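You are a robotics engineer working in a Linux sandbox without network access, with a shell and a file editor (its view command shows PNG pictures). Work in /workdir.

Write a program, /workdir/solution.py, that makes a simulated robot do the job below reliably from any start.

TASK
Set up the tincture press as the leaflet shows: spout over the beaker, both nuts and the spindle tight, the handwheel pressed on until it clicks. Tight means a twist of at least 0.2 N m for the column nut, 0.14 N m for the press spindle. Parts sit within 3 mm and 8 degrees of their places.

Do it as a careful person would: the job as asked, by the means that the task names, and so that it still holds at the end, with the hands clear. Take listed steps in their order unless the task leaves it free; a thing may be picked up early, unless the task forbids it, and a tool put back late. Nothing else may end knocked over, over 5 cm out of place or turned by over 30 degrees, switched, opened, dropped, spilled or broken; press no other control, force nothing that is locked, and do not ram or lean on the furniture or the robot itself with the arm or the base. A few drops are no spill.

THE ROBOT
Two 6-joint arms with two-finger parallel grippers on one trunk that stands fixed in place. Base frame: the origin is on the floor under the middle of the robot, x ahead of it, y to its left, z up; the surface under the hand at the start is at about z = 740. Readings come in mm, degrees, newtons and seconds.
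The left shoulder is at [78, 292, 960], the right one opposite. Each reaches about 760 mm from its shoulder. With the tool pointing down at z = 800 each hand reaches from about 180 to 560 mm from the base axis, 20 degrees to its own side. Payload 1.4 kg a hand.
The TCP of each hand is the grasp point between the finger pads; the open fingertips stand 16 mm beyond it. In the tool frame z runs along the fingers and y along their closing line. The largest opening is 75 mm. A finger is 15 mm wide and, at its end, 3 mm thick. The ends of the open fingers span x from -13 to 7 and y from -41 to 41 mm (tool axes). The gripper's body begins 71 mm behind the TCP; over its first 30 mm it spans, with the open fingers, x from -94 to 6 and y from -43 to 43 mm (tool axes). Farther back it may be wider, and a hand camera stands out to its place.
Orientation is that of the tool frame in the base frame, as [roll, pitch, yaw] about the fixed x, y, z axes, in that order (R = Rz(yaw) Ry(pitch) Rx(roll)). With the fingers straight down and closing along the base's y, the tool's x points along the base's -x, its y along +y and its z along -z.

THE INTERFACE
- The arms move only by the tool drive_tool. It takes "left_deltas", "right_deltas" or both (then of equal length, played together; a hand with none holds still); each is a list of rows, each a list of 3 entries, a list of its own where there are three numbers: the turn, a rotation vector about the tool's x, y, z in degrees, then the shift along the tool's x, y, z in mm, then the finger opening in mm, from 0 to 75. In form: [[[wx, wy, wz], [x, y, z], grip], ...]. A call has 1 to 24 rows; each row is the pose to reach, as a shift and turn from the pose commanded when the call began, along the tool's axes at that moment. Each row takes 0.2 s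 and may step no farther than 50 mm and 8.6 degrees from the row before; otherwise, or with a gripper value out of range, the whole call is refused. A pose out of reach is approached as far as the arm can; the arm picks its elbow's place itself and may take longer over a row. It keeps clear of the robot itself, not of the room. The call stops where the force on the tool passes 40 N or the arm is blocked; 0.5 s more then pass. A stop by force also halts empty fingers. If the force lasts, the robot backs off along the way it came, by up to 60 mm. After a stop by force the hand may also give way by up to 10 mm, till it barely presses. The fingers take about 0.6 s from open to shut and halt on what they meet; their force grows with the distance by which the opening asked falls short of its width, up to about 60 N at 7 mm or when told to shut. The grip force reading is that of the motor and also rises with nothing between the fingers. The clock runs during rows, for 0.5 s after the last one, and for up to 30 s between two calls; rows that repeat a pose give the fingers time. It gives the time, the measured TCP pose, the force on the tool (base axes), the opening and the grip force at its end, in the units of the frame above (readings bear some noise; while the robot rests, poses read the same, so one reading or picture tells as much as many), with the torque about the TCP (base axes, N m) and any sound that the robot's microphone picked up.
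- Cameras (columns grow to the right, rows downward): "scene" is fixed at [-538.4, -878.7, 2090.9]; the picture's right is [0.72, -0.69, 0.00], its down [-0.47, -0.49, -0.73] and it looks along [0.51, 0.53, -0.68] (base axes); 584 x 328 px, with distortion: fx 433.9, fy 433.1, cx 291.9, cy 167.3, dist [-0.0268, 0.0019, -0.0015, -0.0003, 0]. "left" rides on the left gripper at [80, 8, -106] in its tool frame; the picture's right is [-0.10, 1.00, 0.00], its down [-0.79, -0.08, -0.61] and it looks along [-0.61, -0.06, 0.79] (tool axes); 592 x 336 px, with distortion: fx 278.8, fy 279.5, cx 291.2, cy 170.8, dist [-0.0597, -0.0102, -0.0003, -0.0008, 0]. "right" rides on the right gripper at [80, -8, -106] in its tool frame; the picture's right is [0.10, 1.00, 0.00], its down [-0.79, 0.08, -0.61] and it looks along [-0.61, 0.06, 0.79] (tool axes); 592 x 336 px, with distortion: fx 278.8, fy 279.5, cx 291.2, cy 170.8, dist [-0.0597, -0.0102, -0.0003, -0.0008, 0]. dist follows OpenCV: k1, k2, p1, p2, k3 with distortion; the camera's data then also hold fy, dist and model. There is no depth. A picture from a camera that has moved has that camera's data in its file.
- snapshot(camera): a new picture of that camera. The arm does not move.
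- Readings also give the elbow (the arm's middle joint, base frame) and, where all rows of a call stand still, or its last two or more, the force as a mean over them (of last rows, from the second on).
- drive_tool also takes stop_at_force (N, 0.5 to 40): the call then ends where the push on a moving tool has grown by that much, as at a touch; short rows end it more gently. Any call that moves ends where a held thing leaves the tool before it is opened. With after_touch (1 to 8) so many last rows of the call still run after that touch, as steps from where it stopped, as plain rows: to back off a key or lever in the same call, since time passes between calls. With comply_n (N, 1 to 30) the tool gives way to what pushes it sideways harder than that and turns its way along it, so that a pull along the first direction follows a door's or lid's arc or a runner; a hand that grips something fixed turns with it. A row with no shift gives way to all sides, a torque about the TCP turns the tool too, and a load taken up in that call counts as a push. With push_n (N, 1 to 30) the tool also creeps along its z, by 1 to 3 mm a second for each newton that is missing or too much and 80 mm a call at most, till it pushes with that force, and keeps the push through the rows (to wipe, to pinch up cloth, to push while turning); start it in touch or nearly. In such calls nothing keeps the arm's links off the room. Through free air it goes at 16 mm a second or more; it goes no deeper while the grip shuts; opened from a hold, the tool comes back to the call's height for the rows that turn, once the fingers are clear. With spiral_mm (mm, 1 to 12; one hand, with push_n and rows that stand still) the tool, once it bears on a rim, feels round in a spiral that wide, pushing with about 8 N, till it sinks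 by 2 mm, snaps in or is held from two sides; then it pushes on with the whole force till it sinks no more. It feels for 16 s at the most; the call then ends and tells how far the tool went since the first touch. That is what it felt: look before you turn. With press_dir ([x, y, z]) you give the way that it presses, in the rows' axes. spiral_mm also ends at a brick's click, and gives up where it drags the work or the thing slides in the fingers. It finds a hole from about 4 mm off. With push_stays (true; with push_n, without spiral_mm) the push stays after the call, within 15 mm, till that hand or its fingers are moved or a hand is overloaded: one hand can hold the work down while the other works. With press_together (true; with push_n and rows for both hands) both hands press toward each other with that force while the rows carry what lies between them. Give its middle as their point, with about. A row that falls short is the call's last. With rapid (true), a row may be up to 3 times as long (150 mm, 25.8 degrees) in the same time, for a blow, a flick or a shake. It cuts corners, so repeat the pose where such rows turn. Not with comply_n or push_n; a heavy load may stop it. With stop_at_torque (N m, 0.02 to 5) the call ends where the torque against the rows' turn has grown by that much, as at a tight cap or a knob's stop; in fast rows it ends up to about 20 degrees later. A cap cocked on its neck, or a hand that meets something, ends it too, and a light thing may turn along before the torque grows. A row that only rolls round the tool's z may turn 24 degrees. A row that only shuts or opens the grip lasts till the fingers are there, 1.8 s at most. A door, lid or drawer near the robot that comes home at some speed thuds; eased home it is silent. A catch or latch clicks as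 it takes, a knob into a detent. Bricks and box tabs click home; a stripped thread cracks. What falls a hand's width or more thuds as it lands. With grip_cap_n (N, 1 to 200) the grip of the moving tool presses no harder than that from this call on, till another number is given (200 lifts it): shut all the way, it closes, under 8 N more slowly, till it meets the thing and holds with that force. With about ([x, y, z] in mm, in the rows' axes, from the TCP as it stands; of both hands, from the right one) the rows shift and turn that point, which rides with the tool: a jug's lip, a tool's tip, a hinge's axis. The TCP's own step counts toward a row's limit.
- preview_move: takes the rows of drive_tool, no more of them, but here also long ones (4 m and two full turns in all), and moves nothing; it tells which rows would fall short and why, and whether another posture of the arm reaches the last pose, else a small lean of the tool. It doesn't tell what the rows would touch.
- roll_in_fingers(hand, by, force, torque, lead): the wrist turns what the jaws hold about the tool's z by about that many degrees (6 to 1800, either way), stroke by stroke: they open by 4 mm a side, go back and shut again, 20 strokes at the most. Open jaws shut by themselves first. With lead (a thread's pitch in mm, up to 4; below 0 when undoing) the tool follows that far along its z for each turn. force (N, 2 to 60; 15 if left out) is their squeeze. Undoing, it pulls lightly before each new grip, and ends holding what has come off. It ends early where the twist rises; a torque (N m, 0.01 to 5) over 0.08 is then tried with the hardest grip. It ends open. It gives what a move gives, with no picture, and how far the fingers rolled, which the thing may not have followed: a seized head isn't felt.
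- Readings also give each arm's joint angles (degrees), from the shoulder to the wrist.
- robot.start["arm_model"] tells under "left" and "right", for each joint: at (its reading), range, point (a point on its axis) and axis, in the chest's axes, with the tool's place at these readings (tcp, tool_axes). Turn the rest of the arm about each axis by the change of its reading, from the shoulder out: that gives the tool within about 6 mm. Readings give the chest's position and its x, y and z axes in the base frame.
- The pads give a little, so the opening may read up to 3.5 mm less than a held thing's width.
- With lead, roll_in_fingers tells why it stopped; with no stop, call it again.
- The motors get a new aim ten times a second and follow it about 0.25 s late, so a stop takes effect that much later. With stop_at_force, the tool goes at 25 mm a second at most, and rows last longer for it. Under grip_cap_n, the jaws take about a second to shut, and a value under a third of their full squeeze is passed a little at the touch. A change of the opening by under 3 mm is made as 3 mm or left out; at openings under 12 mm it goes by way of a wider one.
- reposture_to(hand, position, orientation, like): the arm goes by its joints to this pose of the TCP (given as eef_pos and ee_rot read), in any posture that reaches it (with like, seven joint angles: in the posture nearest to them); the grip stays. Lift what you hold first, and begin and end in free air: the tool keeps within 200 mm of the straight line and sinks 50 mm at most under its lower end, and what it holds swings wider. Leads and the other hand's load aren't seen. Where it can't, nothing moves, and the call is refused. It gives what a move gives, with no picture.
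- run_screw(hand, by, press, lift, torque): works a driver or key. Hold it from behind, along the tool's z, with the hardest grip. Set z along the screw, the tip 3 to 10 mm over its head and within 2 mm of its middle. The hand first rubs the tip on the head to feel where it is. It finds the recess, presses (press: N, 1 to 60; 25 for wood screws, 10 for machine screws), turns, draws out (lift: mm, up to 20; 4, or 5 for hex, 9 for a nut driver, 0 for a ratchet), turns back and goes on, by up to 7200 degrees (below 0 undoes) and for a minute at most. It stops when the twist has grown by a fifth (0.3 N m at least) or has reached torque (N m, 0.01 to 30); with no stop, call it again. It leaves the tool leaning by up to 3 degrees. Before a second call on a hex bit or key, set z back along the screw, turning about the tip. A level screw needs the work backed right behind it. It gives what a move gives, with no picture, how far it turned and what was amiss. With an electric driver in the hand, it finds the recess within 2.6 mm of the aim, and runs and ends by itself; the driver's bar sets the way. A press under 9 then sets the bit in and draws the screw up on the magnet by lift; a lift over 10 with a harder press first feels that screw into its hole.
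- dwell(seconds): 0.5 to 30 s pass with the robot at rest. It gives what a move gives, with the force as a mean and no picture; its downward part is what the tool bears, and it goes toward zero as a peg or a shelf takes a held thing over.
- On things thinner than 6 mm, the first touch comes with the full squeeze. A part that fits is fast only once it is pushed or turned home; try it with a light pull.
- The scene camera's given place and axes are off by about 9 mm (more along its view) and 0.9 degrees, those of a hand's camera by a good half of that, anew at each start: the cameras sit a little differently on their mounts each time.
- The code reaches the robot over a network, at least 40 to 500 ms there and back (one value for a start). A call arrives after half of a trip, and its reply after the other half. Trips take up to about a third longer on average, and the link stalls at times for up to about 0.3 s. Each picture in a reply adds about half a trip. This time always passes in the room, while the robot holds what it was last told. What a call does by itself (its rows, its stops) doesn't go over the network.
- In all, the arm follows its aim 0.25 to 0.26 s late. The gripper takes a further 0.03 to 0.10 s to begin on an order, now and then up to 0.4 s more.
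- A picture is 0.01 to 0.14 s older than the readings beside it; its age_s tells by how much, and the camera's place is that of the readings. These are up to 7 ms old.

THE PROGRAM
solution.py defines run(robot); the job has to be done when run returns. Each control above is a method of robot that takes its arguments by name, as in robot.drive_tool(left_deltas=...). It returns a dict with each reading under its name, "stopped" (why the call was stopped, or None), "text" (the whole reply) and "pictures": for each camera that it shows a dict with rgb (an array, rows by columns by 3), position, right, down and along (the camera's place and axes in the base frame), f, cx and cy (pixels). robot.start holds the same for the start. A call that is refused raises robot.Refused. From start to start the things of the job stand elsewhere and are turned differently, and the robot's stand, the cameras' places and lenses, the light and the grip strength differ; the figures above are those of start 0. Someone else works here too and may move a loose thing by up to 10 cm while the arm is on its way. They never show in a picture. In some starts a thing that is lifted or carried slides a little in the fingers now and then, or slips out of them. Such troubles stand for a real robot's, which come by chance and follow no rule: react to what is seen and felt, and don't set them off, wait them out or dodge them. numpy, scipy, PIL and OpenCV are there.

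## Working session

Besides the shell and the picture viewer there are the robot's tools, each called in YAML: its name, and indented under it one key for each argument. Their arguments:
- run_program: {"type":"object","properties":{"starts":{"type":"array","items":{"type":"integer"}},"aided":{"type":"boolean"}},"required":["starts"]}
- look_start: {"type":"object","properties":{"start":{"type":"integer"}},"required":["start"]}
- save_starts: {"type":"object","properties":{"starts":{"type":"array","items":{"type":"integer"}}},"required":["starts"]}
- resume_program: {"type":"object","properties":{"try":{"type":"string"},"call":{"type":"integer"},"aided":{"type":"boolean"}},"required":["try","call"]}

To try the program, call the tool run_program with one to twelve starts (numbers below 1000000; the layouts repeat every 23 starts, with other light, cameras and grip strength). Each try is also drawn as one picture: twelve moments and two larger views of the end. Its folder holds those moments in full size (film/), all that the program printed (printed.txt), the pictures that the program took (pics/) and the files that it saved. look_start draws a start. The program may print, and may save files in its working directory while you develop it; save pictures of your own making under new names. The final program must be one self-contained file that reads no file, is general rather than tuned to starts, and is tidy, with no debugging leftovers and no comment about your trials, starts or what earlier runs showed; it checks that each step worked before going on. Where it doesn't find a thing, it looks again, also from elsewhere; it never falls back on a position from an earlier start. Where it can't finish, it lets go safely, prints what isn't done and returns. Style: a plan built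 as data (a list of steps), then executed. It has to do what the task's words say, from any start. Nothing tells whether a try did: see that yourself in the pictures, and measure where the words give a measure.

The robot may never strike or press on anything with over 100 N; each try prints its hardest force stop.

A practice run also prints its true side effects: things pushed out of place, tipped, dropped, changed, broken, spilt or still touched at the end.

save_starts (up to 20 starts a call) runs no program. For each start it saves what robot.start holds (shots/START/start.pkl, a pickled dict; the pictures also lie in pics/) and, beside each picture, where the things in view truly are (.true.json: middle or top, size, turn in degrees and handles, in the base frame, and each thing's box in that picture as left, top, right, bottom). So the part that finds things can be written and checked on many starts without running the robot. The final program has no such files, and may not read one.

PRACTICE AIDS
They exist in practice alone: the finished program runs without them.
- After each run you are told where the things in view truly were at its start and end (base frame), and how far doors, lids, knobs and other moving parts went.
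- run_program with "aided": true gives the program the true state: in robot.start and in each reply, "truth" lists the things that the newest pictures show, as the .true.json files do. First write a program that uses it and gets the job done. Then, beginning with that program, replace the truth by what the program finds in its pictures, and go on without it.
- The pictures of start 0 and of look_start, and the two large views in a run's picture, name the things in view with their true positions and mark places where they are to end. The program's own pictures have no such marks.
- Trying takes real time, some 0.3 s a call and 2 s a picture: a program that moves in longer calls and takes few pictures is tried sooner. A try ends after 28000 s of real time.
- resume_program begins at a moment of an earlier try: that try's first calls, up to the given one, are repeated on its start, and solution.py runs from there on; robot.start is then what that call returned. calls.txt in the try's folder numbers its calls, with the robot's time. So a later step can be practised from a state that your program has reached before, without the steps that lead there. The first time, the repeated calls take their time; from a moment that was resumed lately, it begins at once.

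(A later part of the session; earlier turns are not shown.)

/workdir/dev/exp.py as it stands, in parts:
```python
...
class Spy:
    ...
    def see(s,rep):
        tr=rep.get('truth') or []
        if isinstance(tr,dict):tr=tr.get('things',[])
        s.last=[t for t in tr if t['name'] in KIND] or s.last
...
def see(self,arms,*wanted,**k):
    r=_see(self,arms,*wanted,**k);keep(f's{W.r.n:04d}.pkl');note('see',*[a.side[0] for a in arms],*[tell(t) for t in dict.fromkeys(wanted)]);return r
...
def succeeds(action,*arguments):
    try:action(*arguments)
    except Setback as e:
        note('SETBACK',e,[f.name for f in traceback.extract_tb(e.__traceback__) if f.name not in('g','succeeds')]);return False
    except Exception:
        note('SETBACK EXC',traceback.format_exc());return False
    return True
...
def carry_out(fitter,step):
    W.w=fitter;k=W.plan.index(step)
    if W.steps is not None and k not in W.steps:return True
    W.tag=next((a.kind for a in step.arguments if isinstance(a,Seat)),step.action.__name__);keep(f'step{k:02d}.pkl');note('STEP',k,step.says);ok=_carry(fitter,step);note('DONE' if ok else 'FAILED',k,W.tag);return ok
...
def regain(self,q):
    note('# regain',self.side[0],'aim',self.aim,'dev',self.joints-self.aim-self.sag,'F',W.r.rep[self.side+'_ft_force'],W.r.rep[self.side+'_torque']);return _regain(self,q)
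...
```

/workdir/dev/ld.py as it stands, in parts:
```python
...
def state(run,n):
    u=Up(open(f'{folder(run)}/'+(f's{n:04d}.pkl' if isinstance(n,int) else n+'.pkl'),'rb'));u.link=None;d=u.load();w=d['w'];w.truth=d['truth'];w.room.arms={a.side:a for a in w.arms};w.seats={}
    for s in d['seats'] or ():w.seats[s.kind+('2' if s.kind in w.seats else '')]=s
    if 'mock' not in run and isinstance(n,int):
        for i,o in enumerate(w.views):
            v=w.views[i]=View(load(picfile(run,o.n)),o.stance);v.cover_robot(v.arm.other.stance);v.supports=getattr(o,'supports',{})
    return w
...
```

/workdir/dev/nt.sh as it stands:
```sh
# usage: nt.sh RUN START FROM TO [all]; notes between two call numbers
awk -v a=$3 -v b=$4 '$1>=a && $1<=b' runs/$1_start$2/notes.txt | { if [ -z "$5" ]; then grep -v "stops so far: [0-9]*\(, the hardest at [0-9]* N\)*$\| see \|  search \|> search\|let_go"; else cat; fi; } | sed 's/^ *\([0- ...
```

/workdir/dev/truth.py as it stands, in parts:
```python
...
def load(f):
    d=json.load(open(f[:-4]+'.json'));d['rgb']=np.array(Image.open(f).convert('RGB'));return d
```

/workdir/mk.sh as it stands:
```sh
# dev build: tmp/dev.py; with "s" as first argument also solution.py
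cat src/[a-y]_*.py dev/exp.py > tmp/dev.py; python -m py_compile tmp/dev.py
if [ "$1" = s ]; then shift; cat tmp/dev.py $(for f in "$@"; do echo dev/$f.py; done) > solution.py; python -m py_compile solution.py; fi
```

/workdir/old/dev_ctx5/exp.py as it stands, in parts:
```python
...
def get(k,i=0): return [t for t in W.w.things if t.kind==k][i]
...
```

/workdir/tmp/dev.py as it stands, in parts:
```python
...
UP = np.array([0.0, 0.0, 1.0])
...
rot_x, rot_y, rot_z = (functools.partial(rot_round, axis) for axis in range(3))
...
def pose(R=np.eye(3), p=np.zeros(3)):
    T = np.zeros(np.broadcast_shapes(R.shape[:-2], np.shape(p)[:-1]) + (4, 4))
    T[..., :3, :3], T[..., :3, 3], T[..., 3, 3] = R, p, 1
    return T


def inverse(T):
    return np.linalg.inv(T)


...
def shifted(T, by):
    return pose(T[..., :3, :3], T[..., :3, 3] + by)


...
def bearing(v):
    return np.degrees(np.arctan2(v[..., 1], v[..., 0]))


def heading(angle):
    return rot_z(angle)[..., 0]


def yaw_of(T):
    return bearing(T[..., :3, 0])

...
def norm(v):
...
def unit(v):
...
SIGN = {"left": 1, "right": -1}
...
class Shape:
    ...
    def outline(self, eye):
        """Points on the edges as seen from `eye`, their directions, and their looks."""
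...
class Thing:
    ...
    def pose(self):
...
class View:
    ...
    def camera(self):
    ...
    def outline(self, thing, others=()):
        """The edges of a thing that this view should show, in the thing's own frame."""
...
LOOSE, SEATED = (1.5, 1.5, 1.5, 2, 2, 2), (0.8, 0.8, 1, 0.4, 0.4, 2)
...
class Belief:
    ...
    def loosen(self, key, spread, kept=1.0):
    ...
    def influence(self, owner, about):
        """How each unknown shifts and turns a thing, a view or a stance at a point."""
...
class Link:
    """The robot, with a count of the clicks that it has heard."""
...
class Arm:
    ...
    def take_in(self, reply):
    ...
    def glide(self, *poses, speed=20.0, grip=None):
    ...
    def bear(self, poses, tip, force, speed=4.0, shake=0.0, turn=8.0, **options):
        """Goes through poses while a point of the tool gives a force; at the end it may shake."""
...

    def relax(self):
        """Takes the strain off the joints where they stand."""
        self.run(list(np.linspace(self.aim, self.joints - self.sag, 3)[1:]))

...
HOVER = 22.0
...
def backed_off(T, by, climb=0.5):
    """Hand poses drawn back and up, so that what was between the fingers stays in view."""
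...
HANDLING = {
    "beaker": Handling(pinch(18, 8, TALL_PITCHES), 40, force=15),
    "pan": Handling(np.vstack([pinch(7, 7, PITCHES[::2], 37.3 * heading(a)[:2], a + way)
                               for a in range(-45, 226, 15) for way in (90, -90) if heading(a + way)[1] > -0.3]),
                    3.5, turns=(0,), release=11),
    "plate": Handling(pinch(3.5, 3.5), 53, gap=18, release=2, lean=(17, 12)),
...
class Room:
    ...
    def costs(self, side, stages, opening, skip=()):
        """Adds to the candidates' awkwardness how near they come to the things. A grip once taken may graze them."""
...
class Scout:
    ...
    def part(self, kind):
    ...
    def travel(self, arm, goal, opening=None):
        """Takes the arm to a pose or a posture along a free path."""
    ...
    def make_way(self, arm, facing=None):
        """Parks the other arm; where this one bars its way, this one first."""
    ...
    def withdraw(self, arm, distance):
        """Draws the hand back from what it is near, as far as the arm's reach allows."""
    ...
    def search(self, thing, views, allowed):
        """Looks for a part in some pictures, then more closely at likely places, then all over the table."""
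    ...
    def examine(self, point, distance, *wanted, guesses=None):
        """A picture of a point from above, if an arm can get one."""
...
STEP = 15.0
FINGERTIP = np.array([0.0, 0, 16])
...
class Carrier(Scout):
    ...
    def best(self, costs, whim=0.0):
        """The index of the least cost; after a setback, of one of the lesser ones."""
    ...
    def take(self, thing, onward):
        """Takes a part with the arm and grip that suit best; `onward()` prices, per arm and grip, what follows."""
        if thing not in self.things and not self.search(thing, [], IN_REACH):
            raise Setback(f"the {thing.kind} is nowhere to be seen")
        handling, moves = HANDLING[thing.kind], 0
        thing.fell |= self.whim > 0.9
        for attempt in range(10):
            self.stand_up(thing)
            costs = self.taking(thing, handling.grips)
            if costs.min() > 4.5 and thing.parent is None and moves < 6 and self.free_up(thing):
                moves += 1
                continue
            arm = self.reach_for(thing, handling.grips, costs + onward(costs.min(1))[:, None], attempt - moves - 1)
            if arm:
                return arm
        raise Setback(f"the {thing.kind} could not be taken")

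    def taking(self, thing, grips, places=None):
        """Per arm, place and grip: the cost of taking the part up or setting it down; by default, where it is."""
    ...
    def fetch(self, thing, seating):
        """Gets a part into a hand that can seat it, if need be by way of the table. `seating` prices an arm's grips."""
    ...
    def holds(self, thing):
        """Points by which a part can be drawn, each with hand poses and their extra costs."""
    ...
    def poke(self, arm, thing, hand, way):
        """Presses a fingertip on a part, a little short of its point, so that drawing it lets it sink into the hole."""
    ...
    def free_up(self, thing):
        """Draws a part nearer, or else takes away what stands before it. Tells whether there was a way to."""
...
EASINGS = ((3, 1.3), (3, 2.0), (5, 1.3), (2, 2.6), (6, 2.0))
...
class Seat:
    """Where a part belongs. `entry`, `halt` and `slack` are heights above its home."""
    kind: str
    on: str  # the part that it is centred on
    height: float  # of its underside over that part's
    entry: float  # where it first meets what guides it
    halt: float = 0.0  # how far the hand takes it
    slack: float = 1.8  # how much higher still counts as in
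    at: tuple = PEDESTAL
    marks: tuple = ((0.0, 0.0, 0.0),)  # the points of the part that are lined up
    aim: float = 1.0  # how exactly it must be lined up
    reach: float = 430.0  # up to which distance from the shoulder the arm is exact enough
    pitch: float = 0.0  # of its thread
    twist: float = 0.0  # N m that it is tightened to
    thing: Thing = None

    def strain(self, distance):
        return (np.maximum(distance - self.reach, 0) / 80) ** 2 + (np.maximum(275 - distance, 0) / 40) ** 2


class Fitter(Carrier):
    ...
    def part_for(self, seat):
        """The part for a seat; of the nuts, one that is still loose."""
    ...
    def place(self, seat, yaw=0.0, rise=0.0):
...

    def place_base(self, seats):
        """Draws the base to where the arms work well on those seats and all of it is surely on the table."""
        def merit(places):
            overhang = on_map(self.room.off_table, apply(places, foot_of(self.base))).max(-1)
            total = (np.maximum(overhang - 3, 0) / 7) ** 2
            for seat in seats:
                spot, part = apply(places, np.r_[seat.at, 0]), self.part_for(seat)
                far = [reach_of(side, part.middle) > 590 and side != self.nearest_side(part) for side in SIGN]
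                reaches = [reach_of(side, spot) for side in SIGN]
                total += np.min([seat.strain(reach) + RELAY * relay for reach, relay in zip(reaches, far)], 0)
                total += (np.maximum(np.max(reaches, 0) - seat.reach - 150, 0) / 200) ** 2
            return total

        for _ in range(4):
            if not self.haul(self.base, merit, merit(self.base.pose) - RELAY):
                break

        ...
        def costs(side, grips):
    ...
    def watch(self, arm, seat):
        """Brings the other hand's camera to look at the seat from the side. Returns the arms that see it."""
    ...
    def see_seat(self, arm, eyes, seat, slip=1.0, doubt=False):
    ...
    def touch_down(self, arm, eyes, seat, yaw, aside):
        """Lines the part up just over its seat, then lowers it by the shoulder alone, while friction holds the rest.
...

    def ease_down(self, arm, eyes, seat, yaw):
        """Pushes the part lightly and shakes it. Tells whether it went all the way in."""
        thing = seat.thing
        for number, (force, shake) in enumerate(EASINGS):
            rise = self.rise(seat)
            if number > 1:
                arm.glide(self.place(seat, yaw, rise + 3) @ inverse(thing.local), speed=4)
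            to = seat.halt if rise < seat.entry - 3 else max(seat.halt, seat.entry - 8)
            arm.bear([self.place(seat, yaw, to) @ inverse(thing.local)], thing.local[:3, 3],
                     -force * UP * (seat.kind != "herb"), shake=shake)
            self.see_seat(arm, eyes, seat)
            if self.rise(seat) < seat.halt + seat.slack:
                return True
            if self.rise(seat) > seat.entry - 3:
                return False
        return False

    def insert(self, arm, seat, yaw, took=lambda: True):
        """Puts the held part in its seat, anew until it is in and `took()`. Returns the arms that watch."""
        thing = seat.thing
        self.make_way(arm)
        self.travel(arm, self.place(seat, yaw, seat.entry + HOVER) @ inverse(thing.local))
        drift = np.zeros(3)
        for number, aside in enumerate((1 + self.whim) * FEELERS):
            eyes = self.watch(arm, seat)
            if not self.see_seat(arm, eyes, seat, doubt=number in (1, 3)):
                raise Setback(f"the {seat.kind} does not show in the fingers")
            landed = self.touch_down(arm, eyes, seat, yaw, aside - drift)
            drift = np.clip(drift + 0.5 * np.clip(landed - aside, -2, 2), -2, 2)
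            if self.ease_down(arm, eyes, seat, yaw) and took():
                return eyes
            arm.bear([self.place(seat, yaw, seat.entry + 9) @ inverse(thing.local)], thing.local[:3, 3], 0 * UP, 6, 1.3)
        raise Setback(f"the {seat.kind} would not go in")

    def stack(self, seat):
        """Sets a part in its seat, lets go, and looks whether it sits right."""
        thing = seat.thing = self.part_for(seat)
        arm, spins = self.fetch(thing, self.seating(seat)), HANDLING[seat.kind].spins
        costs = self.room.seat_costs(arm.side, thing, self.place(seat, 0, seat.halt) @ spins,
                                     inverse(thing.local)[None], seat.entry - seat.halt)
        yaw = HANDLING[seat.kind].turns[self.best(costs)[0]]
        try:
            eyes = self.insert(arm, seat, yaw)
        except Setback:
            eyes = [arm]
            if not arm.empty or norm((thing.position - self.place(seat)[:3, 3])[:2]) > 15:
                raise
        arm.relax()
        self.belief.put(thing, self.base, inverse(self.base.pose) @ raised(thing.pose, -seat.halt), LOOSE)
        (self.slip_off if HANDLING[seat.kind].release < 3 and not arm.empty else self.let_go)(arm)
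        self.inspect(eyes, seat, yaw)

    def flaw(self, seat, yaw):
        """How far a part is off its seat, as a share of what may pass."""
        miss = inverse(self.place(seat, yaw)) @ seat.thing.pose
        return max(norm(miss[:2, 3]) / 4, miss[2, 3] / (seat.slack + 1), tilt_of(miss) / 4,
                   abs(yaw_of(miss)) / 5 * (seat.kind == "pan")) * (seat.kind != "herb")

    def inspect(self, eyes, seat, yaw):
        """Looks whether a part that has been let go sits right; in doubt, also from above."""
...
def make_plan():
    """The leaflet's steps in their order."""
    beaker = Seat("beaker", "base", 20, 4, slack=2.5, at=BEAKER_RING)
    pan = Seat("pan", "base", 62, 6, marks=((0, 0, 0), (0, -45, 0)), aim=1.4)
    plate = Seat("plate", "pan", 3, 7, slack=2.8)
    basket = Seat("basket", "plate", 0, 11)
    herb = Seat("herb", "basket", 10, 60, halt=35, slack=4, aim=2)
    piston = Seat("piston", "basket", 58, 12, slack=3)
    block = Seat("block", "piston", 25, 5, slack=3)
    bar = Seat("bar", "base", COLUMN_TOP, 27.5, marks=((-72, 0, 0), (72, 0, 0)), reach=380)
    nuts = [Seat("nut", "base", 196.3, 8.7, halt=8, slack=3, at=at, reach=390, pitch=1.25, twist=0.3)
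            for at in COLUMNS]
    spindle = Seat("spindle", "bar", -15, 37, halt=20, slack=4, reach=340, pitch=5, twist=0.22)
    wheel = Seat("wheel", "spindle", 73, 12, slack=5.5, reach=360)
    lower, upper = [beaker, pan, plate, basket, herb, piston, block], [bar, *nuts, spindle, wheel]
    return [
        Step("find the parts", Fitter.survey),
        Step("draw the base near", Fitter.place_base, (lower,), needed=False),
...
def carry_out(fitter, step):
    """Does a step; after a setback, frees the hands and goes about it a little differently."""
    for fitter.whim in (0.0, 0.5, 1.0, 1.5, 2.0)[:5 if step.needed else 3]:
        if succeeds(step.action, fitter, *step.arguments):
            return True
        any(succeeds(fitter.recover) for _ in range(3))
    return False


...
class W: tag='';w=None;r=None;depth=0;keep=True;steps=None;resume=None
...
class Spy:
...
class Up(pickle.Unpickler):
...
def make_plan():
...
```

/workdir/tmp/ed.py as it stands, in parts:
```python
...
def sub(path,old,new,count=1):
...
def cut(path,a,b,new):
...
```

View /workdir/tmp/a.png

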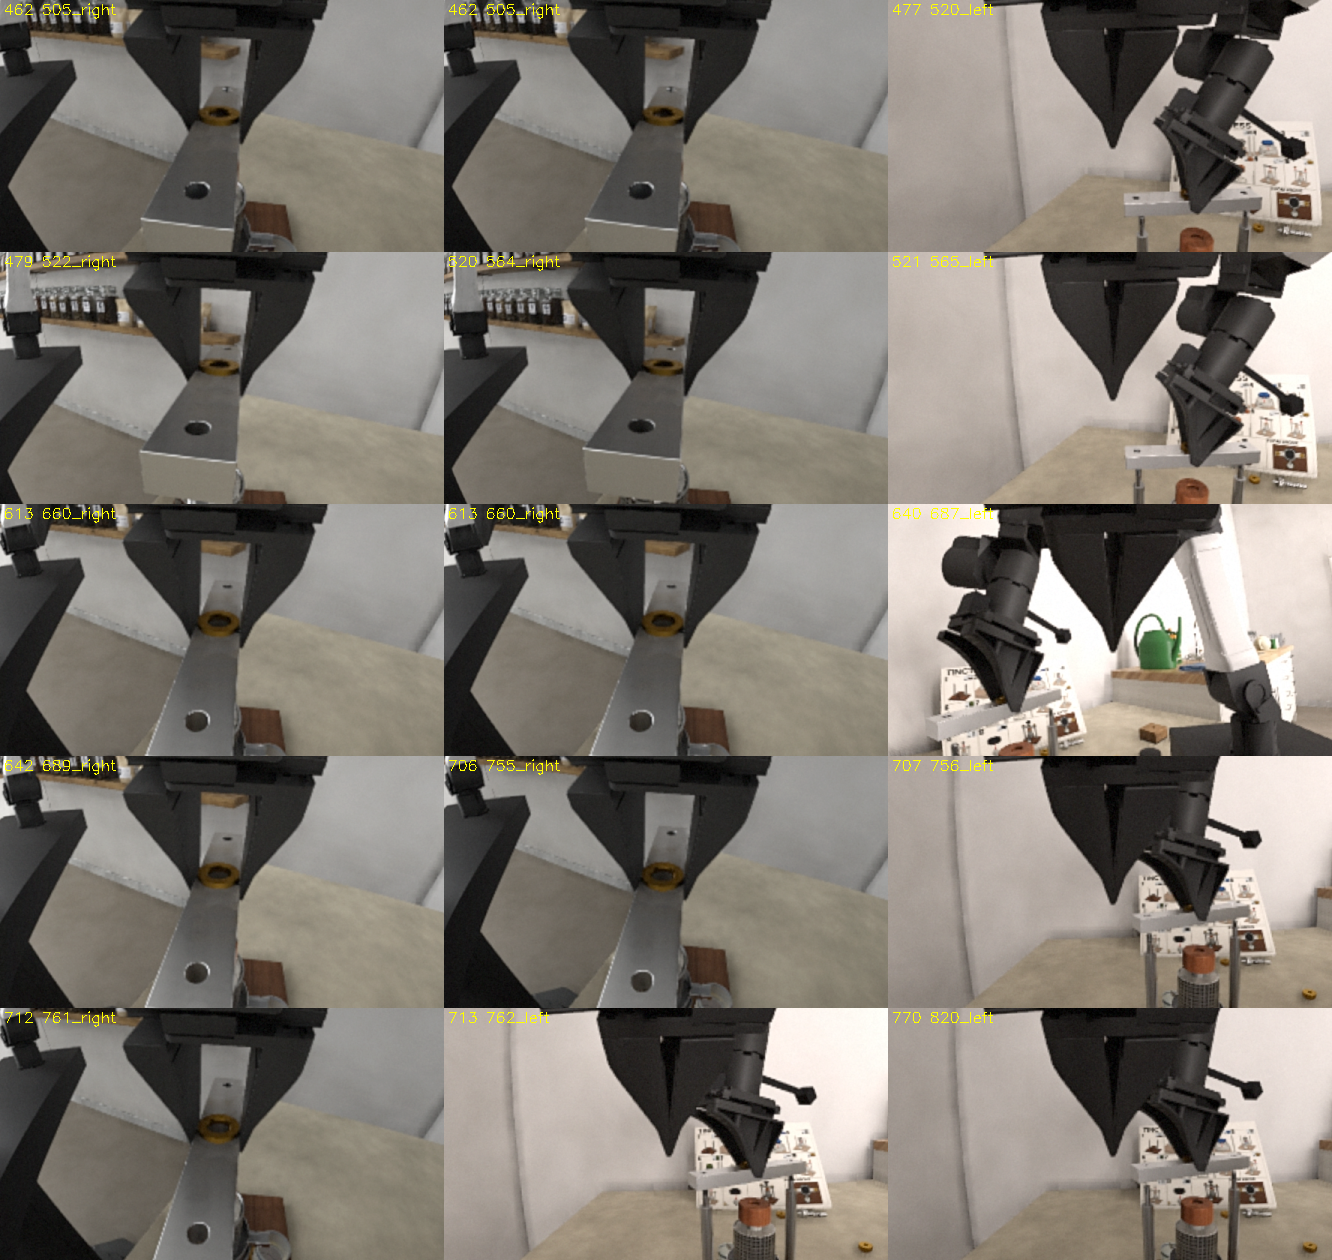

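```bash
cd /workdir; cat > tmp/t83.py <<'E'
import re,glob
for f in sorted(glob.glob('runs/02[1-8]_start*/notes.txt')):
    on=False;out=[]
    for l in open(f):
        if 'STEP' in l:on=' STEP 10 ' in l
        if not on:continue
        m=re.search(r'> grasp True.*pitch(\d+) bar',l)
        if m:out.append(f'P{m[1]}')
        m=re.search(r'> ease_down (True|False)',l)
        if m:out.append(m[1][0]+'@'+l.split()[0])
    if out:print(f[5:-10].replace('_start','/'),*out,end=' | ')
E
python tmp/t83.py
```

```text
021/13 P19 T@431 | 021/14 P4 P24 T@471 | 021/26 P30 P39 T@445 | 021/30 P20 F@748 T@770 | 021/32 P25 T@609 | 021/34 P15 T@642 | 021/8 P35 F@383 F@398 F@414 T@437 | 025/47 P24 T@423 | 025/48 P9 P15 T@505 | 025/49 P25 T@485 | 025/50 P35 T@574 | 025/51 P39 P35 T@504 | 025/56 P34 T@495 | 025/62 P29 P45 F@401 T@422 | 025/65 P25 T@657 | 025/68 P35 P45 F@464 T@482 | 028/52 P34 T@335 | 028/53 P15 T@531 | 028/54 P35 T@452 | 028/55 P35 F@457 T@478 | 028/57 P15 T@522 | 028/58 P30 P35 F@605 F@627 F@651 F@663 F@687 F@707 P45 F@756 T@783 | 028/59 P19 T@457 | 028/60 P4 P29 T@478 | 028/61 P44 P19 T@498 | 028/64 P20 F@447 F@472 F@488 F@512 F@531 F@556 P40 T@609 | 028/66 P30 T@364 | 028/69 P14 F@416 T@451 | 
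```

```bash
cd /workdir; cat > tmp/t84.py <<'E'
import sys;sys.path.insert(0,'/workdir/dev')
from ld import *
import re
for f in sorted(glob.glob('/workdir/runs/02[58]_start*/notes.txt')):
    run=f.split('/')[-2];on=False;n=None
    for l in open(f):
        if 'STEP' in l:on=' STEP 10 ' in l
        if not on:continue
        if '> touch_down' in l:n=int(l.split()[0])
        m=re.search(r'> ease_down (True|False)',l)
        if m:
            try:w=state(run,n)
            except Exception as e:print(run,n,'x',e);continue
            seat=w.seats['bar'];bar=seat.thing;arm=bar.parent
            tb=next((t for t in w.truth if t['name']=='crossbar'),None);ts=next((t for t in w.truth if t['name']=='press base'),None)
            if tb is None or ts is None:continue
            B=w.base.pose[:3,:3];D=inverse(w.place(seat))@bar.pose
            Rb=rot_z(float(ts['yaw']));true=Rb.T@(np.array(tb['centre'])-ts['centre'])-[0,22,0]
            M=w.belief.influence(bar,bar.middle)-w.belief.influence(w.base,bar.middle);C=M@w.belief.P@M.T
            sd=np.sqrt(np.diag(B.T@C[:3,:3]@B))
            eye=[B.T@(v.camera()[:3,3]-bar.middle) for v in w.views]
            print(run[:3],run[9:],n,m[1][0],'bel',D[:2,3].round(1),f'{(yaw_of(D)+90)%180-90:.1f}','true',true[:2].round(1),f"{(tb['yaw']-ts['yaw']+90)%180-90:.0f} tilt{tb['tilt']}",'sd',sd[:2].round(1),f'{np.sqrt(C[5,5]):.1f}','basepts',[len(v.outline(w.base,w.things)[0]) for v in w.views],[round(float(v.supports.get(w.base,0)),1) for v in w.views],'watch az',f'{abs((bearing(eye[-1])+90)%180-90):.0f} d{norm(eye[-1]):.0f} el{np.degrees(np.arcsin(eye[-1][2]/norm(eye[-1]))):.0f}')
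E
python tmp/t84.py | sed 's/  */ /g;s/\[ /[/g'
```

```text
025 47 420 T bel [-1. -0.1] -0.1 true [0. 0.] 0 tilt1 sd [0.3 0.3] 0.2 basepts [32, 82] [0.9, 0.9] watch az 62 d317 el28
025 48 491 T bel [0. -0.] 0.1 true [-0.6 0. ] 0 tilt0 sd [0.3 0.3] 0.1 basepts [66, 145] [0.9, 0.8] watch az 89 d320 el14
025 49 482 T bel [-0.1 0.5] -0.1 true [0.2 -0.4] 0 tilt1 sd [0.3 0.5] 0.2 basepts [25, 148] [1.0, 0.9] watch az 88 d324 el16
025 50 571 T bel [-0.1 0.1] -0.0 true [0.7 -0.6] 0 tilt1 sd [0.3 0.3] 0.2 basepts [6, 41] [0.0, 0.9] watch az 69 d260 el15
025 51 494 T bel [0.5 -1.5] 0.1 true [-1.4 -0. ] 1 tilt0 sd [0.6 1. ] 0.2 basepts [13, 79] [0.0, 0.8] watch az 58 d325 el28
025 56 492 T bel [0.1 0.6] 0.0 true [-0.2 -0.4] 0 tilt1 sd [0.3 0.3] 0.2 basepts [10, 175] [0.0, 0.8] watch az 75 d323 el28
025 62 398 F bel [0.4 1.1] 0.0 true [0.6 1.2] -1 tilt0 sd [0.4 0.4] 0.2 basepts [2, 75] [0.0, 0.9] watch az 82 d318 el15
025 62 416 T bel [0.1 0.1] -0.1 true [-0.7 -0.6] -1 tilt0 sd [0.3 0.4] 0.2 basepts [1, 69] [0.0, 0.8] watch az 82 d318 el16
025 65 651 T bel [1.7 -2.8] 0.2 true [0.3 0.1] 0 tilt1 sd [0.4 0.5] 0.2 basepts [33, 66] [0.6, 0.8] watch az 82 d318 el29
025 68 446 F bel [0.4 0. ] -0.0 true [0.4 -0.8] 0 tilt1 sd [0.3 0.3] 0.2 basepts [8, 206] [0.0, 0.7] watch az 90 d319 el28
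025 68 479 T bel [-0.2 -1. ] -0.0 true [-0.3 -0.1] 0 tilt1 sd [0.3 0.3] 0.2 basepts [5, 184] [0.0, 0.7] watch az 90 d318 el28
028 52 329 T bel [0.1 -0.3] 0.1 true [0.5 0.2] 1 tilt0 sd [0.5 0.5] 0.2 basepts [17, 96] [0.7, 0.8] watch az 52 d395 el15
028 53 528 T bel [0.2 0.1] 0.1 true [0.8 -0.1] 0 tilt1 sd [0.3 0.3] 0.2 basepts [38, 140] [0.9, 0.6] watch az 58 d319 el14
028 54 446 T bel [-0.6 -0.7] 0.1 true [-1.2 1. ] 0 tilt0 sd [0.4 0.8] 0.3 basepts [5, 132] [0.0, 0.8] watch az 86 d317 el15
028 55 454 F bel [0.8 -0.9] 0.2 true [0.3 -2. ] 0 tilt0 sd [0.5 1.1] 0.3 basepts [14, 148] [0.6, 0.7] watch az 74 d317 el14
028 55 472 T bel [1.4 0.6] -0.1 true [1.4 -1. ] 0 tilt1 sd [0.4 1.2] 0.2 basepts [14, 148] [0.6, 0.7] watch az 74 d315 el14
028 57 516 T bel [0.2 -0.3] 0.1 true [1.1 -0.5] 0 tilt1 sd [0.3 0.3] 0.2 basepts [41, 162] [1.0, 0.7] watch az 65 d322 el15
028 58 602 F bel [0.3 1.9] -0.0 true [1.1 3.9] 0 tilt0 sd [0.3 0.7] 0.2 basepts [13, 103] [0.0, 0.8] watch az 86 d321 el14
028 58 624 F bel [1.1 0.7] -0.2 true [1.4 1.7] 0 tilt1 sd [0.3 0.6] 0.2 basepts [2, 63] [0.0, 0.7] watch az 86 d256 el13
028 58 648 F bel [1.5 1.1] 0.1 true [1.7 2.7] 0 tilt0 sd [0.2 0.6] 0.2 basepts [15, 42] [0.6, 0.6] watch az 86 d258 el14
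028 58 660 F bel [0.5 1.2] -0.0 true [0.8 3. ] 0 tilt1 sd [0.2 0.6] 0.2 basepts [11, 42] [0.0, 0.7] watch az 86 d257 el14
028 58 684 F bel [1.4 1.2] -0.1 true [1.7 2.7] 0 tilt1 sd [0.2 0.5] 0.2 basepts [12, 43] [0.0, 0.6] watch az 86 d257 el14
028 58 704 F bel [-0.9 1.4] -0.0 true [-1.5 2.7] 0 tilt1 sd [0.2 0.5] 0.2 basepts [2, 43] [0.0, 0.7] watch az 86 d257 el14
028 58 753 F bel [-0.5 1.8] -0.4 true [-0.5 2.3] 0 tilt0 sd [0.3 0.6] 0.2 basepts [0, 36] [0.0, 0.6] watch az 79 d259 el14
028 58 777 T bel [1.3 0. ] 0.2 true [1.1 0.8] 0 tilt1 sd [0.3 0.6] 0.2 basepts [0, 41] [0.0, 0.7] watch az 79 d261 el13
028 59 443 T bel [1.2 -0.7] 0.4 true [-0. -0.2] 0 tilt1 sd [0.3 0.3] 0.2 basepts [45, 132] [1.0, 0.8] watch az 73 d321 el15
028 60 475 T bel [-0.3 0.5] 0.0 true [-0.6 1. ] 0 tilt1 sd [0.3 0.3] 0.2 basepts [12, 82] [0.0, 0.8] watch az 64 d319 el28
028 61 492 T bel [0.7 0.1] 0.0 true [1.1 -0.1] 0 tilt0 sd [0.3 0.4] 0.2 basepts [46, 40] [1.0, 0.8] watch az 78 d259 el14
028 64 429 F bel [0.2 0. ] 0.2 true [-0.1 0.1] 0 tilt1 sd [0.4 0.3] 0.1 basepts [126, 132] [0.9, 0.8] watch az 41 d322 el15
028 64 469 F bel [0.1 1.8] -0.1 true [-1.5 2.3] -1 tilt0 sd [0.5 0.3] 0.1 basepts [112, 2] [0.9, 0.0] watch az 5 d315 el27
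028 64 485 F bel [-0.2 1.5] -0.0 true [-0.4 3.2] 0 tilt1 sd [0.5 0.3] 0.1 basepts [110, 65] [0.8, 0.5] watch az 19 d317 el14
028 64 509 F bel [-0.2 -0.4] -0.1 true [0.4 1.1] 0 tilt2 sd [0.4 0.2] 0.1 basepts [103, 61] [0.9, 0.7] watch az 20 d320 el14
028 64 528 F bel [-0.4 1.1] 0.1 true [-1.5 2.3] 0 tilt0 sd [0.5 0.2] 0.1 basepts [111, 3] [0.9, 0.0] watch az 5 d318 el27
028 64 553 F bel [1.9 1.9] -0.0 true [0.6 3.1] 0 tilt1 sd [0.5 0.2] 0.1 basepts [113, 8] [0.8, 0.0] watch az 4 d258 el13
028 64 603 T bel [0.6 -0.5] -0.1 true [1.3 -0. ] 0 tilt1 sd [0.3 0.3] 0.2 basepts [18, 82] [0.7, 0.8] watch az 55 d322 el28
028 66 350 T bel [0.4 1.3] 0.2 true [0.4 -0.1] 1 tilt0 sd [0.6 0.5] 0.2 basepts [14, 105] [0.0, 0.9] watch az 41 d383 el14
028 69 398 F bel [0.5 -0.1] -0.1 true [1. 1.] 0 tilt1 sd [0.3 0.3] 0.1 basepts [66, 76] [1.0, 0.9] watch az 47 d322 el15
028 69 437 T bel [0.6 0.1] 0.1 true [1. 1.] 0 tilt1 sd [0.3 0.2] 0.1 basepts [59, 74] [1.0, 0.9] watch az 47 d321 el15
```

```bash
cd /workdir; cat > tmp/e31.py <<'E'
from ed import *
sub('j_','''    slack: float = 1.8  # how much higher still counts as in
''','''    slack: float = 1.8  # how much higher still counts as in
    play: float = 4.7  # and how far aside
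    rub: float = 0.0  # how widely it may be rubbed round on its guides to find them
''')
cut('j_','''    def ease_down(self, arm, eyes, seat, yaw):''','''    def insert(self''','''    def rub(self, arm, eyes, seat, yaw):
        """Slides a part that rests on top of its guides round in a spiral, so that it drops onto them."""
        hand, shares = self.place(seat, yaw, seat.entry - 4) @ inverse(seat.thing.local), np.linspace(0.3, 1, 25)
        spiral = shifted(hand, seat.rub * shares[:, None] * heading(1500 * shares))
        arm.bear([*spiral, hand], seat.thing.local[:3, 3], -2 * UP, speed=2.5, shake=1.3)
        self.see_seat(arm, eyes, seat)

    def ease_down(self, arm, eyes, seat, yaw):
        """Pushes the part lightly and shakes it. Tells whether it went all the way in."""
        thing = seat.thing
        for number, (force, shake) in enumerate(EASINGS):
            rise = self.rise(seat)
            if number > 1:
                arm.glide(self.place(seat, yaw, rise + 3) @ inverse(thing.local), speed=4)
            to = seat.halt if rise < seat.entry - 3 else max(seat.halt, seat.entry - 8)
            arm.bear([self.place(seat, yaw, to) @ inverse(thing.local)], thing.local[:3, 3],
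                     -force * UP * (seat.kind != "herb"), shake=shake)
            self.see_seat(arm, eyes, seat)
            if seat.rub and self.rise(seat) > seat.entry - 3:
                self.rub(arm, eyes, seat, yaw)
            if norm(self.beside(seat)) > seat.play * (1 + self.whim / 3):
                return False
            if self.rise(seat) < seat.halt + seat.slack:
                return True
            if self.rise(seat) > seat.entry - 3:
                return False
        return False

''')
sub('j_','''    def place_base(self, seats):''','''    def beside(self, seat):
        return (seat.thing.position - self.place(seat)[:3, 3]) * [1, 1, 0]

    def place_base(self, seats):''')
sub('j_','''norm((thing.position - self.place(seat)[:3, 3])[:2]) > 15:''','''norm(self.beside(seat)) > 15:''')
sub('k_','''Seat("plate", "pan", 3, 7, slack=2.8)''','''Seat("plate", "pan", 3, 7, slack=2.8, play=2.6)''')
sub('k_','''marks=((-72, 0, 0), (72, 0, 0)), reach=380)''','''rub=6, marks=((-72, 0, 0), (72, 0, 0)), reach=380)''')
sub('k_','''(0.0, 0.5, 1.0, 1.5, 2.0)[:5 if step.needed else 3]''','''(0.0, 0.5, 1.0, 1.5, 2.0, 1.0, 2.0)[:7 if step.needed else 3]''')
sub('i_','''            if costs.min() > 4.5 and thing.parent is None and moves < 6 and self.free_up(thing):''',
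'''            cramped = costs.min() > 4.5 - min(3 * self.whim, 2.5) * (moves == 0)
            if cramped and thing.parent is None and moves < 6 and self.free_up(thing):''')
E
cd tmp && python e31.py; cd ..; grep "STEP 10\|STEP 11" runs/028_start58/notes.txt runs/028_start64/notes.txt runs/028_start55/notes.txt; C=140 sh dev/nt.sh 028 58 540 602; cat dev/x12.py | head -30
cat > tmp/t85.py <<'E'
import sys;sys.path.insert(0,'/workdir/dev')
from ld import *
import collections
S=collections.defaultdict(list)
for f in sorted(glob.glob('/workdir/runs/028_start*/step*.pkl')):
    k=int(f[-6:-4]);kind={2:'beaker',3:'pan',4:'plate',5:'basket',6:'herb',7:'piston',8:'block',10:'bar',13:'spindle',14:'wheel'}.get(k)
    if kind:
        w=state(f.split('/')[-2],f'step{k:02d}');t=w.part(kind)
        S[kind].append(round(float(w.taking(t,HANDLING[kind].grips).min()),1))
for k,v in S.items():print(k,v)
E
python tmp/t85.py
```

```text
runs/028_start58/notes.txt: 531  989 STEP 10 lay the crossbar on the columns
runs/028_start58/notes.txt: 788 1402 STEP 11 tighten the first column nut
runs/028_start64/notes.txt: 397  869 STEP 10 lay the crossbar on the columns
runs/028_start64/notes.txt: 614 1295 STEP 11 tighten the first column nut
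runs/028_start55/notes.txt: 398  751 STEP 10 lay the crossbar on the columns
runs/028_start55/notes.txt: 483  900 STEP 11 tighten the first column nut
545 > drag bar s0.89 e[8 7 0] z11 t0/0 at[606 -283 751] yaw67
548 > confirm True bar s0.95 e[10 6 0] z11 t0/0
548 grasp R bar [0 0 0]p180 [-6 0 20]p30
557 > grasp True local[6.2 1 22.8] open29.9 pitch30 bar s0.73 e[10 6 0] z51 t1/1
557 set_down R  .
565 take bar .
569 > confirm True bar s0.98 e[2 7 0] z11 t0/0
569 grasp L bar [0 0 0]p180 [-6 0 20]p35
577 > grasp True local[5 0.4 23.1] open29.9 pitch35 bar s0.63 e[3 7 1] z54 t1/1
577 insert L bar 180
602 > touch_down rel[0.3 1.9 28.1] tilt0.1 yaw180 bar s0.74 e[8 7 1] z217 t0/0

def run(robot):
    W.r=Spy(robot);W.keep=False
    u=Up(open('/workdir/runs/025_start67/s0136.pkl','rb'));u.link=Link(W.r);d=u.load();W.r.n=d['n'];w=W.w=d['w']
    s=d['seats'][1];arm=s.thing.parent
    _call=u.link.call
    def call(name,**k):
        if name=='drive_tool':
            k2={a:b for a,b in k.items() if a.endswith('deltas')};note(robot.preview_move(**k2)['text'][:500].replace('\n',' | '))
        r=_call(name,**k);note(name,[a.aim for a in w.arms],[read_joints(r,h) for h in SIGN] if name!='snapshot' else '');return r
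    u.link.call=call
    w.make_way(arm);w.travel(arm, w.place(s, 0, s.entry + HOVER) @ inverse(s.thing.local))
    succeeds(w.watch,arm,s)
beaker [0.1, 0.0, 0.1, 0.0, 0.0, 0.0, 0.3, 0.0, 0.0, 0.7, 0.0, 0.0]
pan [0.0, 0.2, 0.0, 0.1, 0.1, 0.0, 0.0, 0.0, 0.1, 0.0, 0.2, 0.0]
plate [0.0, inf, 0.0, 0.0, 0.1, 0.0, 0.0, 0.0, 0.3, inf, 0.1, 1.3]
basket [0.0, 0.0, 0.0, 0.0, 0.0, 0.0, 0.0, 0.1, 0.0, 0.0, 0.0, 0.2]
herb [0.0, 0.1, 0.0, 0.0, 0.0, 0.0, 0.0, 0.0, 0.0, 0.1, 0.0, 0.8]
piston [0.0, 0.0, 0.0, 0.1, 0.1, 0.1, 0.0, 0.0, 0.0, 0.0, 0.0, 0.0]
block [1.1, 0.0, 0.0, 0.0, 0.0, 0.0, 0.1, 0.0, 0.0, 0.0, 0.0, 0.0]
bar [0.3, 0.1, 0.4, inf, 0.1, inf, 0.0, 0.0, inf, 0.3, inf, 0.0]
spindle [0.0, 0.2, 0.0, 0.0, inf, 0.0, 0.1, 0.0, 0.1, 0.6, inf, 0.1]
wheel [0.0, 0.0, 0.1, 0.0, 0.1, 0.0, 0.0, 0.0, 0.0, 0.1, 0.0, 0.0]
```

```bash
cd /workdir; cat > dev/x13.py <<'E'

def true_rel():
    tb=next(t for t in W.r.last if t['name']=='crossbar');ts=next(t for t in W.r.last if t['name']=='press base')
    return (rot_z(float(ts['yaw'])).T@(np.array(tb['centre'])-ts['centre'])-[0,22,87]).round(1),(tb['yaw']-ts['yaw']+90)%180-90,tb['tilt'],ts['centre']
def run(robot):
    W.r=Spy(robot);W.keep=False
    u=Up(open('/workdir/runs/028_start58/s0577.pkl','rb'));u.link=Link(W.r);d=u.load();W.r.n=d['n'];w=W.w=d['w'];make_plan()
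    s=W.seats[7];s.thing=d['seats'][7].thing;arm=s.thing.parent;yaw=180;thing=s.thing
    w.make_way(arm);w.travel(arm, w.place(s, yaw, s.entry + HOVER) @ inverse(thing.local))
    eyes=w.watch(arm,s);w.see_seat(arm,eyes,s);B=w.base.pose[:3,:3]
    for aside in ([0,0,0],[0,1.5,0],[0,-4.5,0],[3,-1.5,0],[-3,-1.5,0],[2,1,0],[0,3,0]):
        w.touch_down(arm,eyes,s,yaw,B@np.array(aside,float));a=true_rel()
        arm.bear([w.place(s, yaw, s.entry-8) @ inverse(thing.local)], thing.local[:3, 3], -3*UP, shake=1.3);w.see_seat(arm,eyes,s);b=true_rel()
        c=None
        if w.rise(s)>s.entry-3:w.rub(arm,eyes,s,yaw);c=true_rel()
        print(aside,'landed',*a[:3],'| eased',*b[:3],'| rubbed',*(c or '-'),'believed',w.rise(s).round(1))
        arm.bear([w.place(s, yaw, s.entry + 9) @ inverse(thing.local)], thing.local[:3, 3], 0 * UP, 6, 1.3);w.see_seat(arm,eyes,s)
E
sh mk.sh s x13
```

```text
(no output)
```

resume_program:
  try: "028_start58"
  call: 577
  aided: true

```text
start 58: the program ran to its end; ended at 1394 s after 181 calls; force stops 0; side effects: tp bar is still touched; picture: runs/031_start58/film.png
truly, at the start (base frame, mm): press base middle [573.0, -32.0, 842.0], turned 88.0 degrees; small beaker middle [352.0, -413.0, 760.0], turned -69.0 degrees; drip pan middle [389.0, -9.0, 751.0], turned -117.0 degrees; drain plate middle [397.0, 118.0, 745.0], turned 15.0 degrees; press basket middle [377.0, 353.0, 775.0], turned -174.0 degrees; herb bundle middle [481.0, 128.0, 764.0], turned -10.0 degrees; press piston middle [677.0, 216.0, 755.0], turned 4.0 degrees; pressure block middle [495.0, 344.0, 752.0], turned 3.0 degrees; crossbar middle [607.0, -290.0, 751.0], turned -89.0 degrees; column nut middle [427.0, -479.0, 747.0],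 turned -91.0 degrees; column nut middle [538.0, -239.0, 747.0], turned -46.0 degrees; press spindle middle [378.0, -121.0, 751.0], turned 170.0 degrees; handwheel middle [409.0, -223.0, 749.0], turned 25.0 degrees; screw rest middle [488.0, -400.0, 757.0], turned -90.0 degrees
truly, at the end (base frame, mm): press base middle [441.0, -87.0, 842.0], turned 108.0 degrees; small beaker middle [485.0, -72.0, 780.0], turned 120.0 degrees; drip pan middle [431.0, -89.0, 813.0], turned 107.0 degrees; press basket middle [419.0, -91.0, 840.0], turned 142.0 degrees; press piston middle [418.0, -91.0, 878.0], turned 15.0 degrees; pressure block middle [418.0, -90.0, 898.0], turned -61.0 degrees; crossbar middle [418.0, -93.0, 968.0], turned 108.0 degrees; column nut middle [427.0, -479.0, 747.0], turned -91.0 degrees; column nut middle [538.0, -239.0, 747.0], turned -46.0 degrees; press spindle middle [364.0, -360.0, 751.0], turned 136.0 degrees; handwheel middle [460.0, 328.0, 749.0], turned 85.0 degrees; screw rest middle [488.0, -400.0, 757.0], turned -90.0 degrees; leaflet middle [808.0, -88.0, 873.0], turned -90.0 degrees
[0, 0, 0] landed [ 2.4  1.4 27. ] 0.0 0 | eased [ 2.4  1.4 27. ] 0.0 0 | rubbed [ 1.1  0.8 17. ] 0.0 1 [441.0, -87.0, 842.0] believed 17.3
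[0, 1.5, 0] landed [ 1.1  3.9 28. ] 0.0 0 | eased [ 1.1  3.9 27. ] 0.0 0 | rubbed [ 0.8 -0.2 16. ] 0.0 0 [441.0, -87.0, 842.0] believed 16.7
[0, -4.5, 0] landed [ 0.8 -3.3 31. ] 0.0 0 | eased [ 2.4 -1.7 27. ] 0.0 0 | rubbed [ 1.1  0.8 17. ] 0.0 0 [441.0, -87.0, 842.0] believed 16.9
[3, -1.5, 0] landed [ 3.   0.2 32. ] 0.0 1 | eased [ 3.3  1.1 27. ] 0.0 0 | rubbed [ 1.1  0.8 17. ] 0.0 1 [441.0, -87.0, 842.0] believed 17.4
[-3, -1.5, 0] landed [-1.1  0.4 29. ] 0.0 0 | eased [-2.1  0.8 27. ] 0.0 1 | rubbed [ 1.1  0.8 16. ] 0.0 0 [441.0, -87.0, 842.0] believed 16.7
[2, 1, 0] landed [ 1.7  2.7 29. ] 0.0 0 | eased [ 1.7  2.7 27. ] 0.0 0 | rubbed [ 1.1  0.8 17. ] 0.0 1 [441.0, -87.0, 842.0] believed 17.2
[0, 3, 0] landed [ 0.1  4.2 31. ] 0.0 0 | eased [ 1.7  5.8 27. ] 0.0 0 | rubbed [ 0.8 -0.2 16. ] 0.0 1 [441.0, -87.0, 842.0] believed 16.8
```

```bash
cd /workdir; grep -c "def rub" src/*.py | grep -v ":0"; cat > tmp/e32.py <<'E'
from ed import *
cut('j_','''    def rub(self, arm, eyes, seat, yaw):''','''    def ease_down(''','')
sub('j_','''                self.rub(arm, eyes, seat, yaw)
''','''                hand = self.place(seat, yaw, seat.entry - 4) @ inverse(thing.local)
                arm.rub(hand, thing.local[:3, 3], -2 * UP, seat.rub)
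                self.see_seat(arm, eyes, seat)
''')
sub('e_','''    def relax(self):''','''    def rub(self, T, tip, force, width):
        """Goes round a pose in a widening spiral while a point of the tool gives a force, then back to it."""
        shares = np.linspace(0.3, 1, 25)
        self.bear([*shifted(T, width * shares[:, None] * heading(1500 * shares)), T], tip, force, speed=2.5, shake=1.3)

    def relax(self):''')
sub('j_','''        thing = seat.thing = self.part_for(seat)
        arm, spins = self.fetch(''','''        thing = seat.thing = self.part_for(seat)
        if thing.parent is self.base and np.isinf(self.taking(thing, HANDLING[seat.kind].grips).min()):
            return self.coax(seat)
        arm, spins = self.fetch(''')
sub('j_','''    def flaw(self, seat, yaw):''','''    def coax(self, seat):
        """Draws a part that lies askew on the press, where no grip fits, into its seat with a fingertip."""
        thing, (_, hands, extra) = seat.thing, next(self.holds(seat.thing), (None, np.zeros((0, 4, 4)), 0))
        stages = [hands, backed_off(hands, 20), backed_off(hands, 50), shifted(hands, -self.beside(seat))]
        a, k = self.best(np.array([self.room.costs(side, stages, 0, [thing]) + extra for side in SIGN]))
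        arm, hold = self.arms[a], inverse(thing.pose) @ hands[k]
        self.make_way(arm)
        self.travel(arm, backed_off(hands[k], 50), 0)
        self.see([arm], self.base, self.part(seat.on), thing)
        way = -self.beside(seat)
        hand = self.poke(arm, thing, thing.pose @ hold, way)
        arm.rub(shifted(hand, way + 3 * unit(way)), FINGERTIP, -5 * UP, 7 + 2 * self.whim)
        arm.relax()
        self.withdraw(arm, 45)
        self.belief.loosen(thing, 2 * np.array(LOOSE))
        self.inspect([arm], seat, 0)

    def flaw(self, seat, yaw):''')
E
cd tmp && python e32.py; cd ..; cat > dev/x14.py <<'E'

def run(robot):
    W.r=Spy(robot)
    u=Up(open('/workdir/runs/030_start75/s0124.pkl','rb'));u.link=Link(W.r);d=u.load();W.r.n=165;w=W.w=d['w'];make_plan()
    for s,o in zip(W.seats,d['seats']):s.thing=o.thing
    for arm in w.arms:
        arm.take_in(robot.start);arm.grip=robot.start[arm.side+'_opening'];arm.regain(arm.joints)
    s=W.seats[2];t=s.thing
    t.local=inverse(w.base.pose)@shifted(t.pose,np.array([-6,0,4.]));w.belief.loosen(t,(3,3,3,4,4,4));w.belief.loosen(w.part('pan'),SEATED)
    w.examine(t.middle,230,w.base,w.part('pan'),t)
    succeeds(w.inspect,[w.views[0].arm],s,0)
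    print(carry_out(w,W.plan[4]))
E
echo "traced(Fitter,'coax',lambda w,r,s:rel(w,s));traced(Carrier,'poke',lambda w,r,a,t,*x:f'pitch{180-tilt_of(a.pose):.0f}')" >> dev/exp.py; sh mk.sh s x14; awk 'length>120' src/*.py
```

```text
src/j_fitter.py:1
```

resume_program:
  try: "029_start75"
  call: 165
  aided: true

```text
start 75: the program ran to its end; ended at 347 s after 21 calls; force stops 0; side effects: none; picture: runs/032_start75/film.png
truly, at the start (base frame, mm): press base middle [456.0, -224.0, 842.0], turned -92.0 degrees; small beaker middle [319.0, -277.0, 760.0], turned 102.0 degrees; drip pan middle [288.0, -17.0, 751.0], turned -2.0 degrees; drain plate middle [390.0, -24.0, 745.0], turned 71.0 degrees; press basket middle [311.0, -125.0, 775.0], turned -125.0 degrees; herb bundle middle [431.0, 301.0, 764.0], turned -116.0 degrees; press piston middle [484.0, 94.0, 755.0], turned 105.0 degrees; pressure block middle [230.0, -182.0, 752.0], turned 180.0 degrees; crossbar middle [643.0, -544.0, 751.0], turned 157.0 degrees; column nut middle [589.0, -201.0, 747.0], turned -50.0 degrees; column nut middle [581.0, -285.0, 747.0], turned 37.0 degrees; press spindle middle [288.0, -357.0, 751.0], turned -139.0 degrees; handwheel middle [334.0, -458.0, 749.0], turned 54.0 degrees; screw rest middle [438.0, -550.0, 757.0], turned -90.0 degrees; leaflet middle [762.0, -191.0, 873.0], turned -94.0 degrees
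truly, at the end (base frame, mm): press base middle [456.0, -224.0, 842.0], turned -92.0 degrees; small beaker middle [410.0, -223.0, 780.0], turned 32.0 degrees; drip pan middle [466.0, -224.0, 813.0], turned -95.0 degrees; drain plate middle [473.0, -227.0, 815.0], turned 49.0 degrees; press basket middle [311.0, -125.0, 775.0], turned -125.0 degrees; herb bundle middle [431.0, 301.0, 764.0], turned -116.0 degrees; press piston middle [484.0, 94.0, 755.0], turned 105.0 degrees; pressure block middle [230.0, -182.0, 752.0], turned 180.0 degrees; crossbar middle [643.0, -544.0, 751.0], turned 157.0 degrees; column nut middle [589.0, -201.0, 747.0], turned -50.0 degrees; column nut middle [581.0, -285.0, 747.0], turned 37.0 degrees; press spindle middle [288.0, -357.0, 751.0], turned -139.0 degrees; handwheel middle [334.0, -458.0, 749.0], turned 54.0 degrees; leaflet middle [762.0, -191.0, 873.0], turned -94.0 degrees; screw rest middle [438.0, -550.0, 757.0], turned -90.0 degrees
True
```

```bash
cd /workdir; cp old/solution_029.py solution.py; cut -c1-220 runs/032_start75/notes.txt; ls runs/032_start75/pics | grep png | tr '\n' ' '; grep -c snapshot runs/032_start75/calls.txt; tail -22 runs/032_start75/calls.txt | tr '\n' ';'
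```

```text
 165    0 # regain l aim [ 42.9  30.6  79.2  40.9  53.9 -45. ] dev [-64.2 -43.6  23.9  39.4  33.9  46.2] F [0.3, 1.1, 0.3] [-0.03, 0.0, -0.02]
 166  307 # regain r aim [ 8.9 25.6 97.2 37.9 88.6 12.5] dev [-29.2 -41.    7.3  38.9  -1.8 -11.4] F [3.4, 0.4, 1.6] [-0.07, -0.03, -0.04]
 167  308 examine [ 464.1 -231.8  815. ] 230 base pan plate
 169  310  see r base s0.79 e[-9 -6  1] z102 t0/0 y-1 pan s0.80 e[-7 -7  0] z73 t0/0 y-1 plate s0.88 e[-7 -7 -2] z75 t8/12
 170  310 see r base s0.75 e[-9 -6  1] z102 t0/0 y-1 pan s0.82 e[-7 -7  1] z73 t0/0 y-1
 170  310 examine [ 460.9 -233.7  818.2] 210 base pan
 172  312  see r base s0.75 e[-9 -6  1] z102 t0/0 y-1 pan s0.77 e[-7 -7  1] z73 t0/0 y1
 172  312 SETBACK the plate sits askew ['inspect']
 172  312 STEP 4 lay the drain plate on the pan's pin
 172  312  coax plate
 175  321   see r base s0.75 e[-9 -6  1] z102 t0/0 y-1 pan s0.72 e[-8 -7  1] z73 t0/0 y-2 plate s0.51 e[-8 -7 -1] z75 t9/12
 175  321   poke R plate [ 460. -234.  836.]p0 [ 7.3  2.  -0. ]
 177  326    see r plate s0.46 e[-8 -7 -1] z75 t10/12
 179  330    see r plate s0.47 e[-8 -7 -1] z75 t10/12
 180  331   > poke pitch1
 186  347   see r base s0.79 e[-9 -6  1] z102 t0/0 y-1 pan s0.82 e[-9 -7  1] z73 t0/0 y-0
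 186  347  > coax rel[ 0.4 -1.1 -0.9] tilt0.1 yaw90 plate s0.51 e[-5 -5 -5] z75 t0/13
 186  347 > stack rel[ 0.4 -1.1 -0.9] tilt0.1 yaw90 plate s0.51 e[-5 -5 -5] z75 t0/13
 186  347 DONE 4 plate
197_right.png 198_right.png 200_right.png 204_right.png 206_right.png 208_right.png 216_right.png 83
165 306.2 s drive_tool;166 307.0 s reposture_to;167 307.8 s reposture_to;168 310.1 s drive_tool;169 310.2 s snapshot;170 310.4 s snapshot;171 311.9 s drive_tool;172 312.0 s snapshot;173 318.6 s drive_tool;174 321.2 s drive_tool;175 321.3 s snapshot;176 326.1 s drive_tool;177 326.2 s snapshot;178 329.8 s drive_tool;179 329.8 s snapshot;180 331.2 s drive_tool;181 336.6 s drive_tool;182 342.1 s drive_tool;183 344.1 s drive_tool;184 345.1 s drive_tool;185 347.1 s drive_tool;186 347.2 s snapshot;
```

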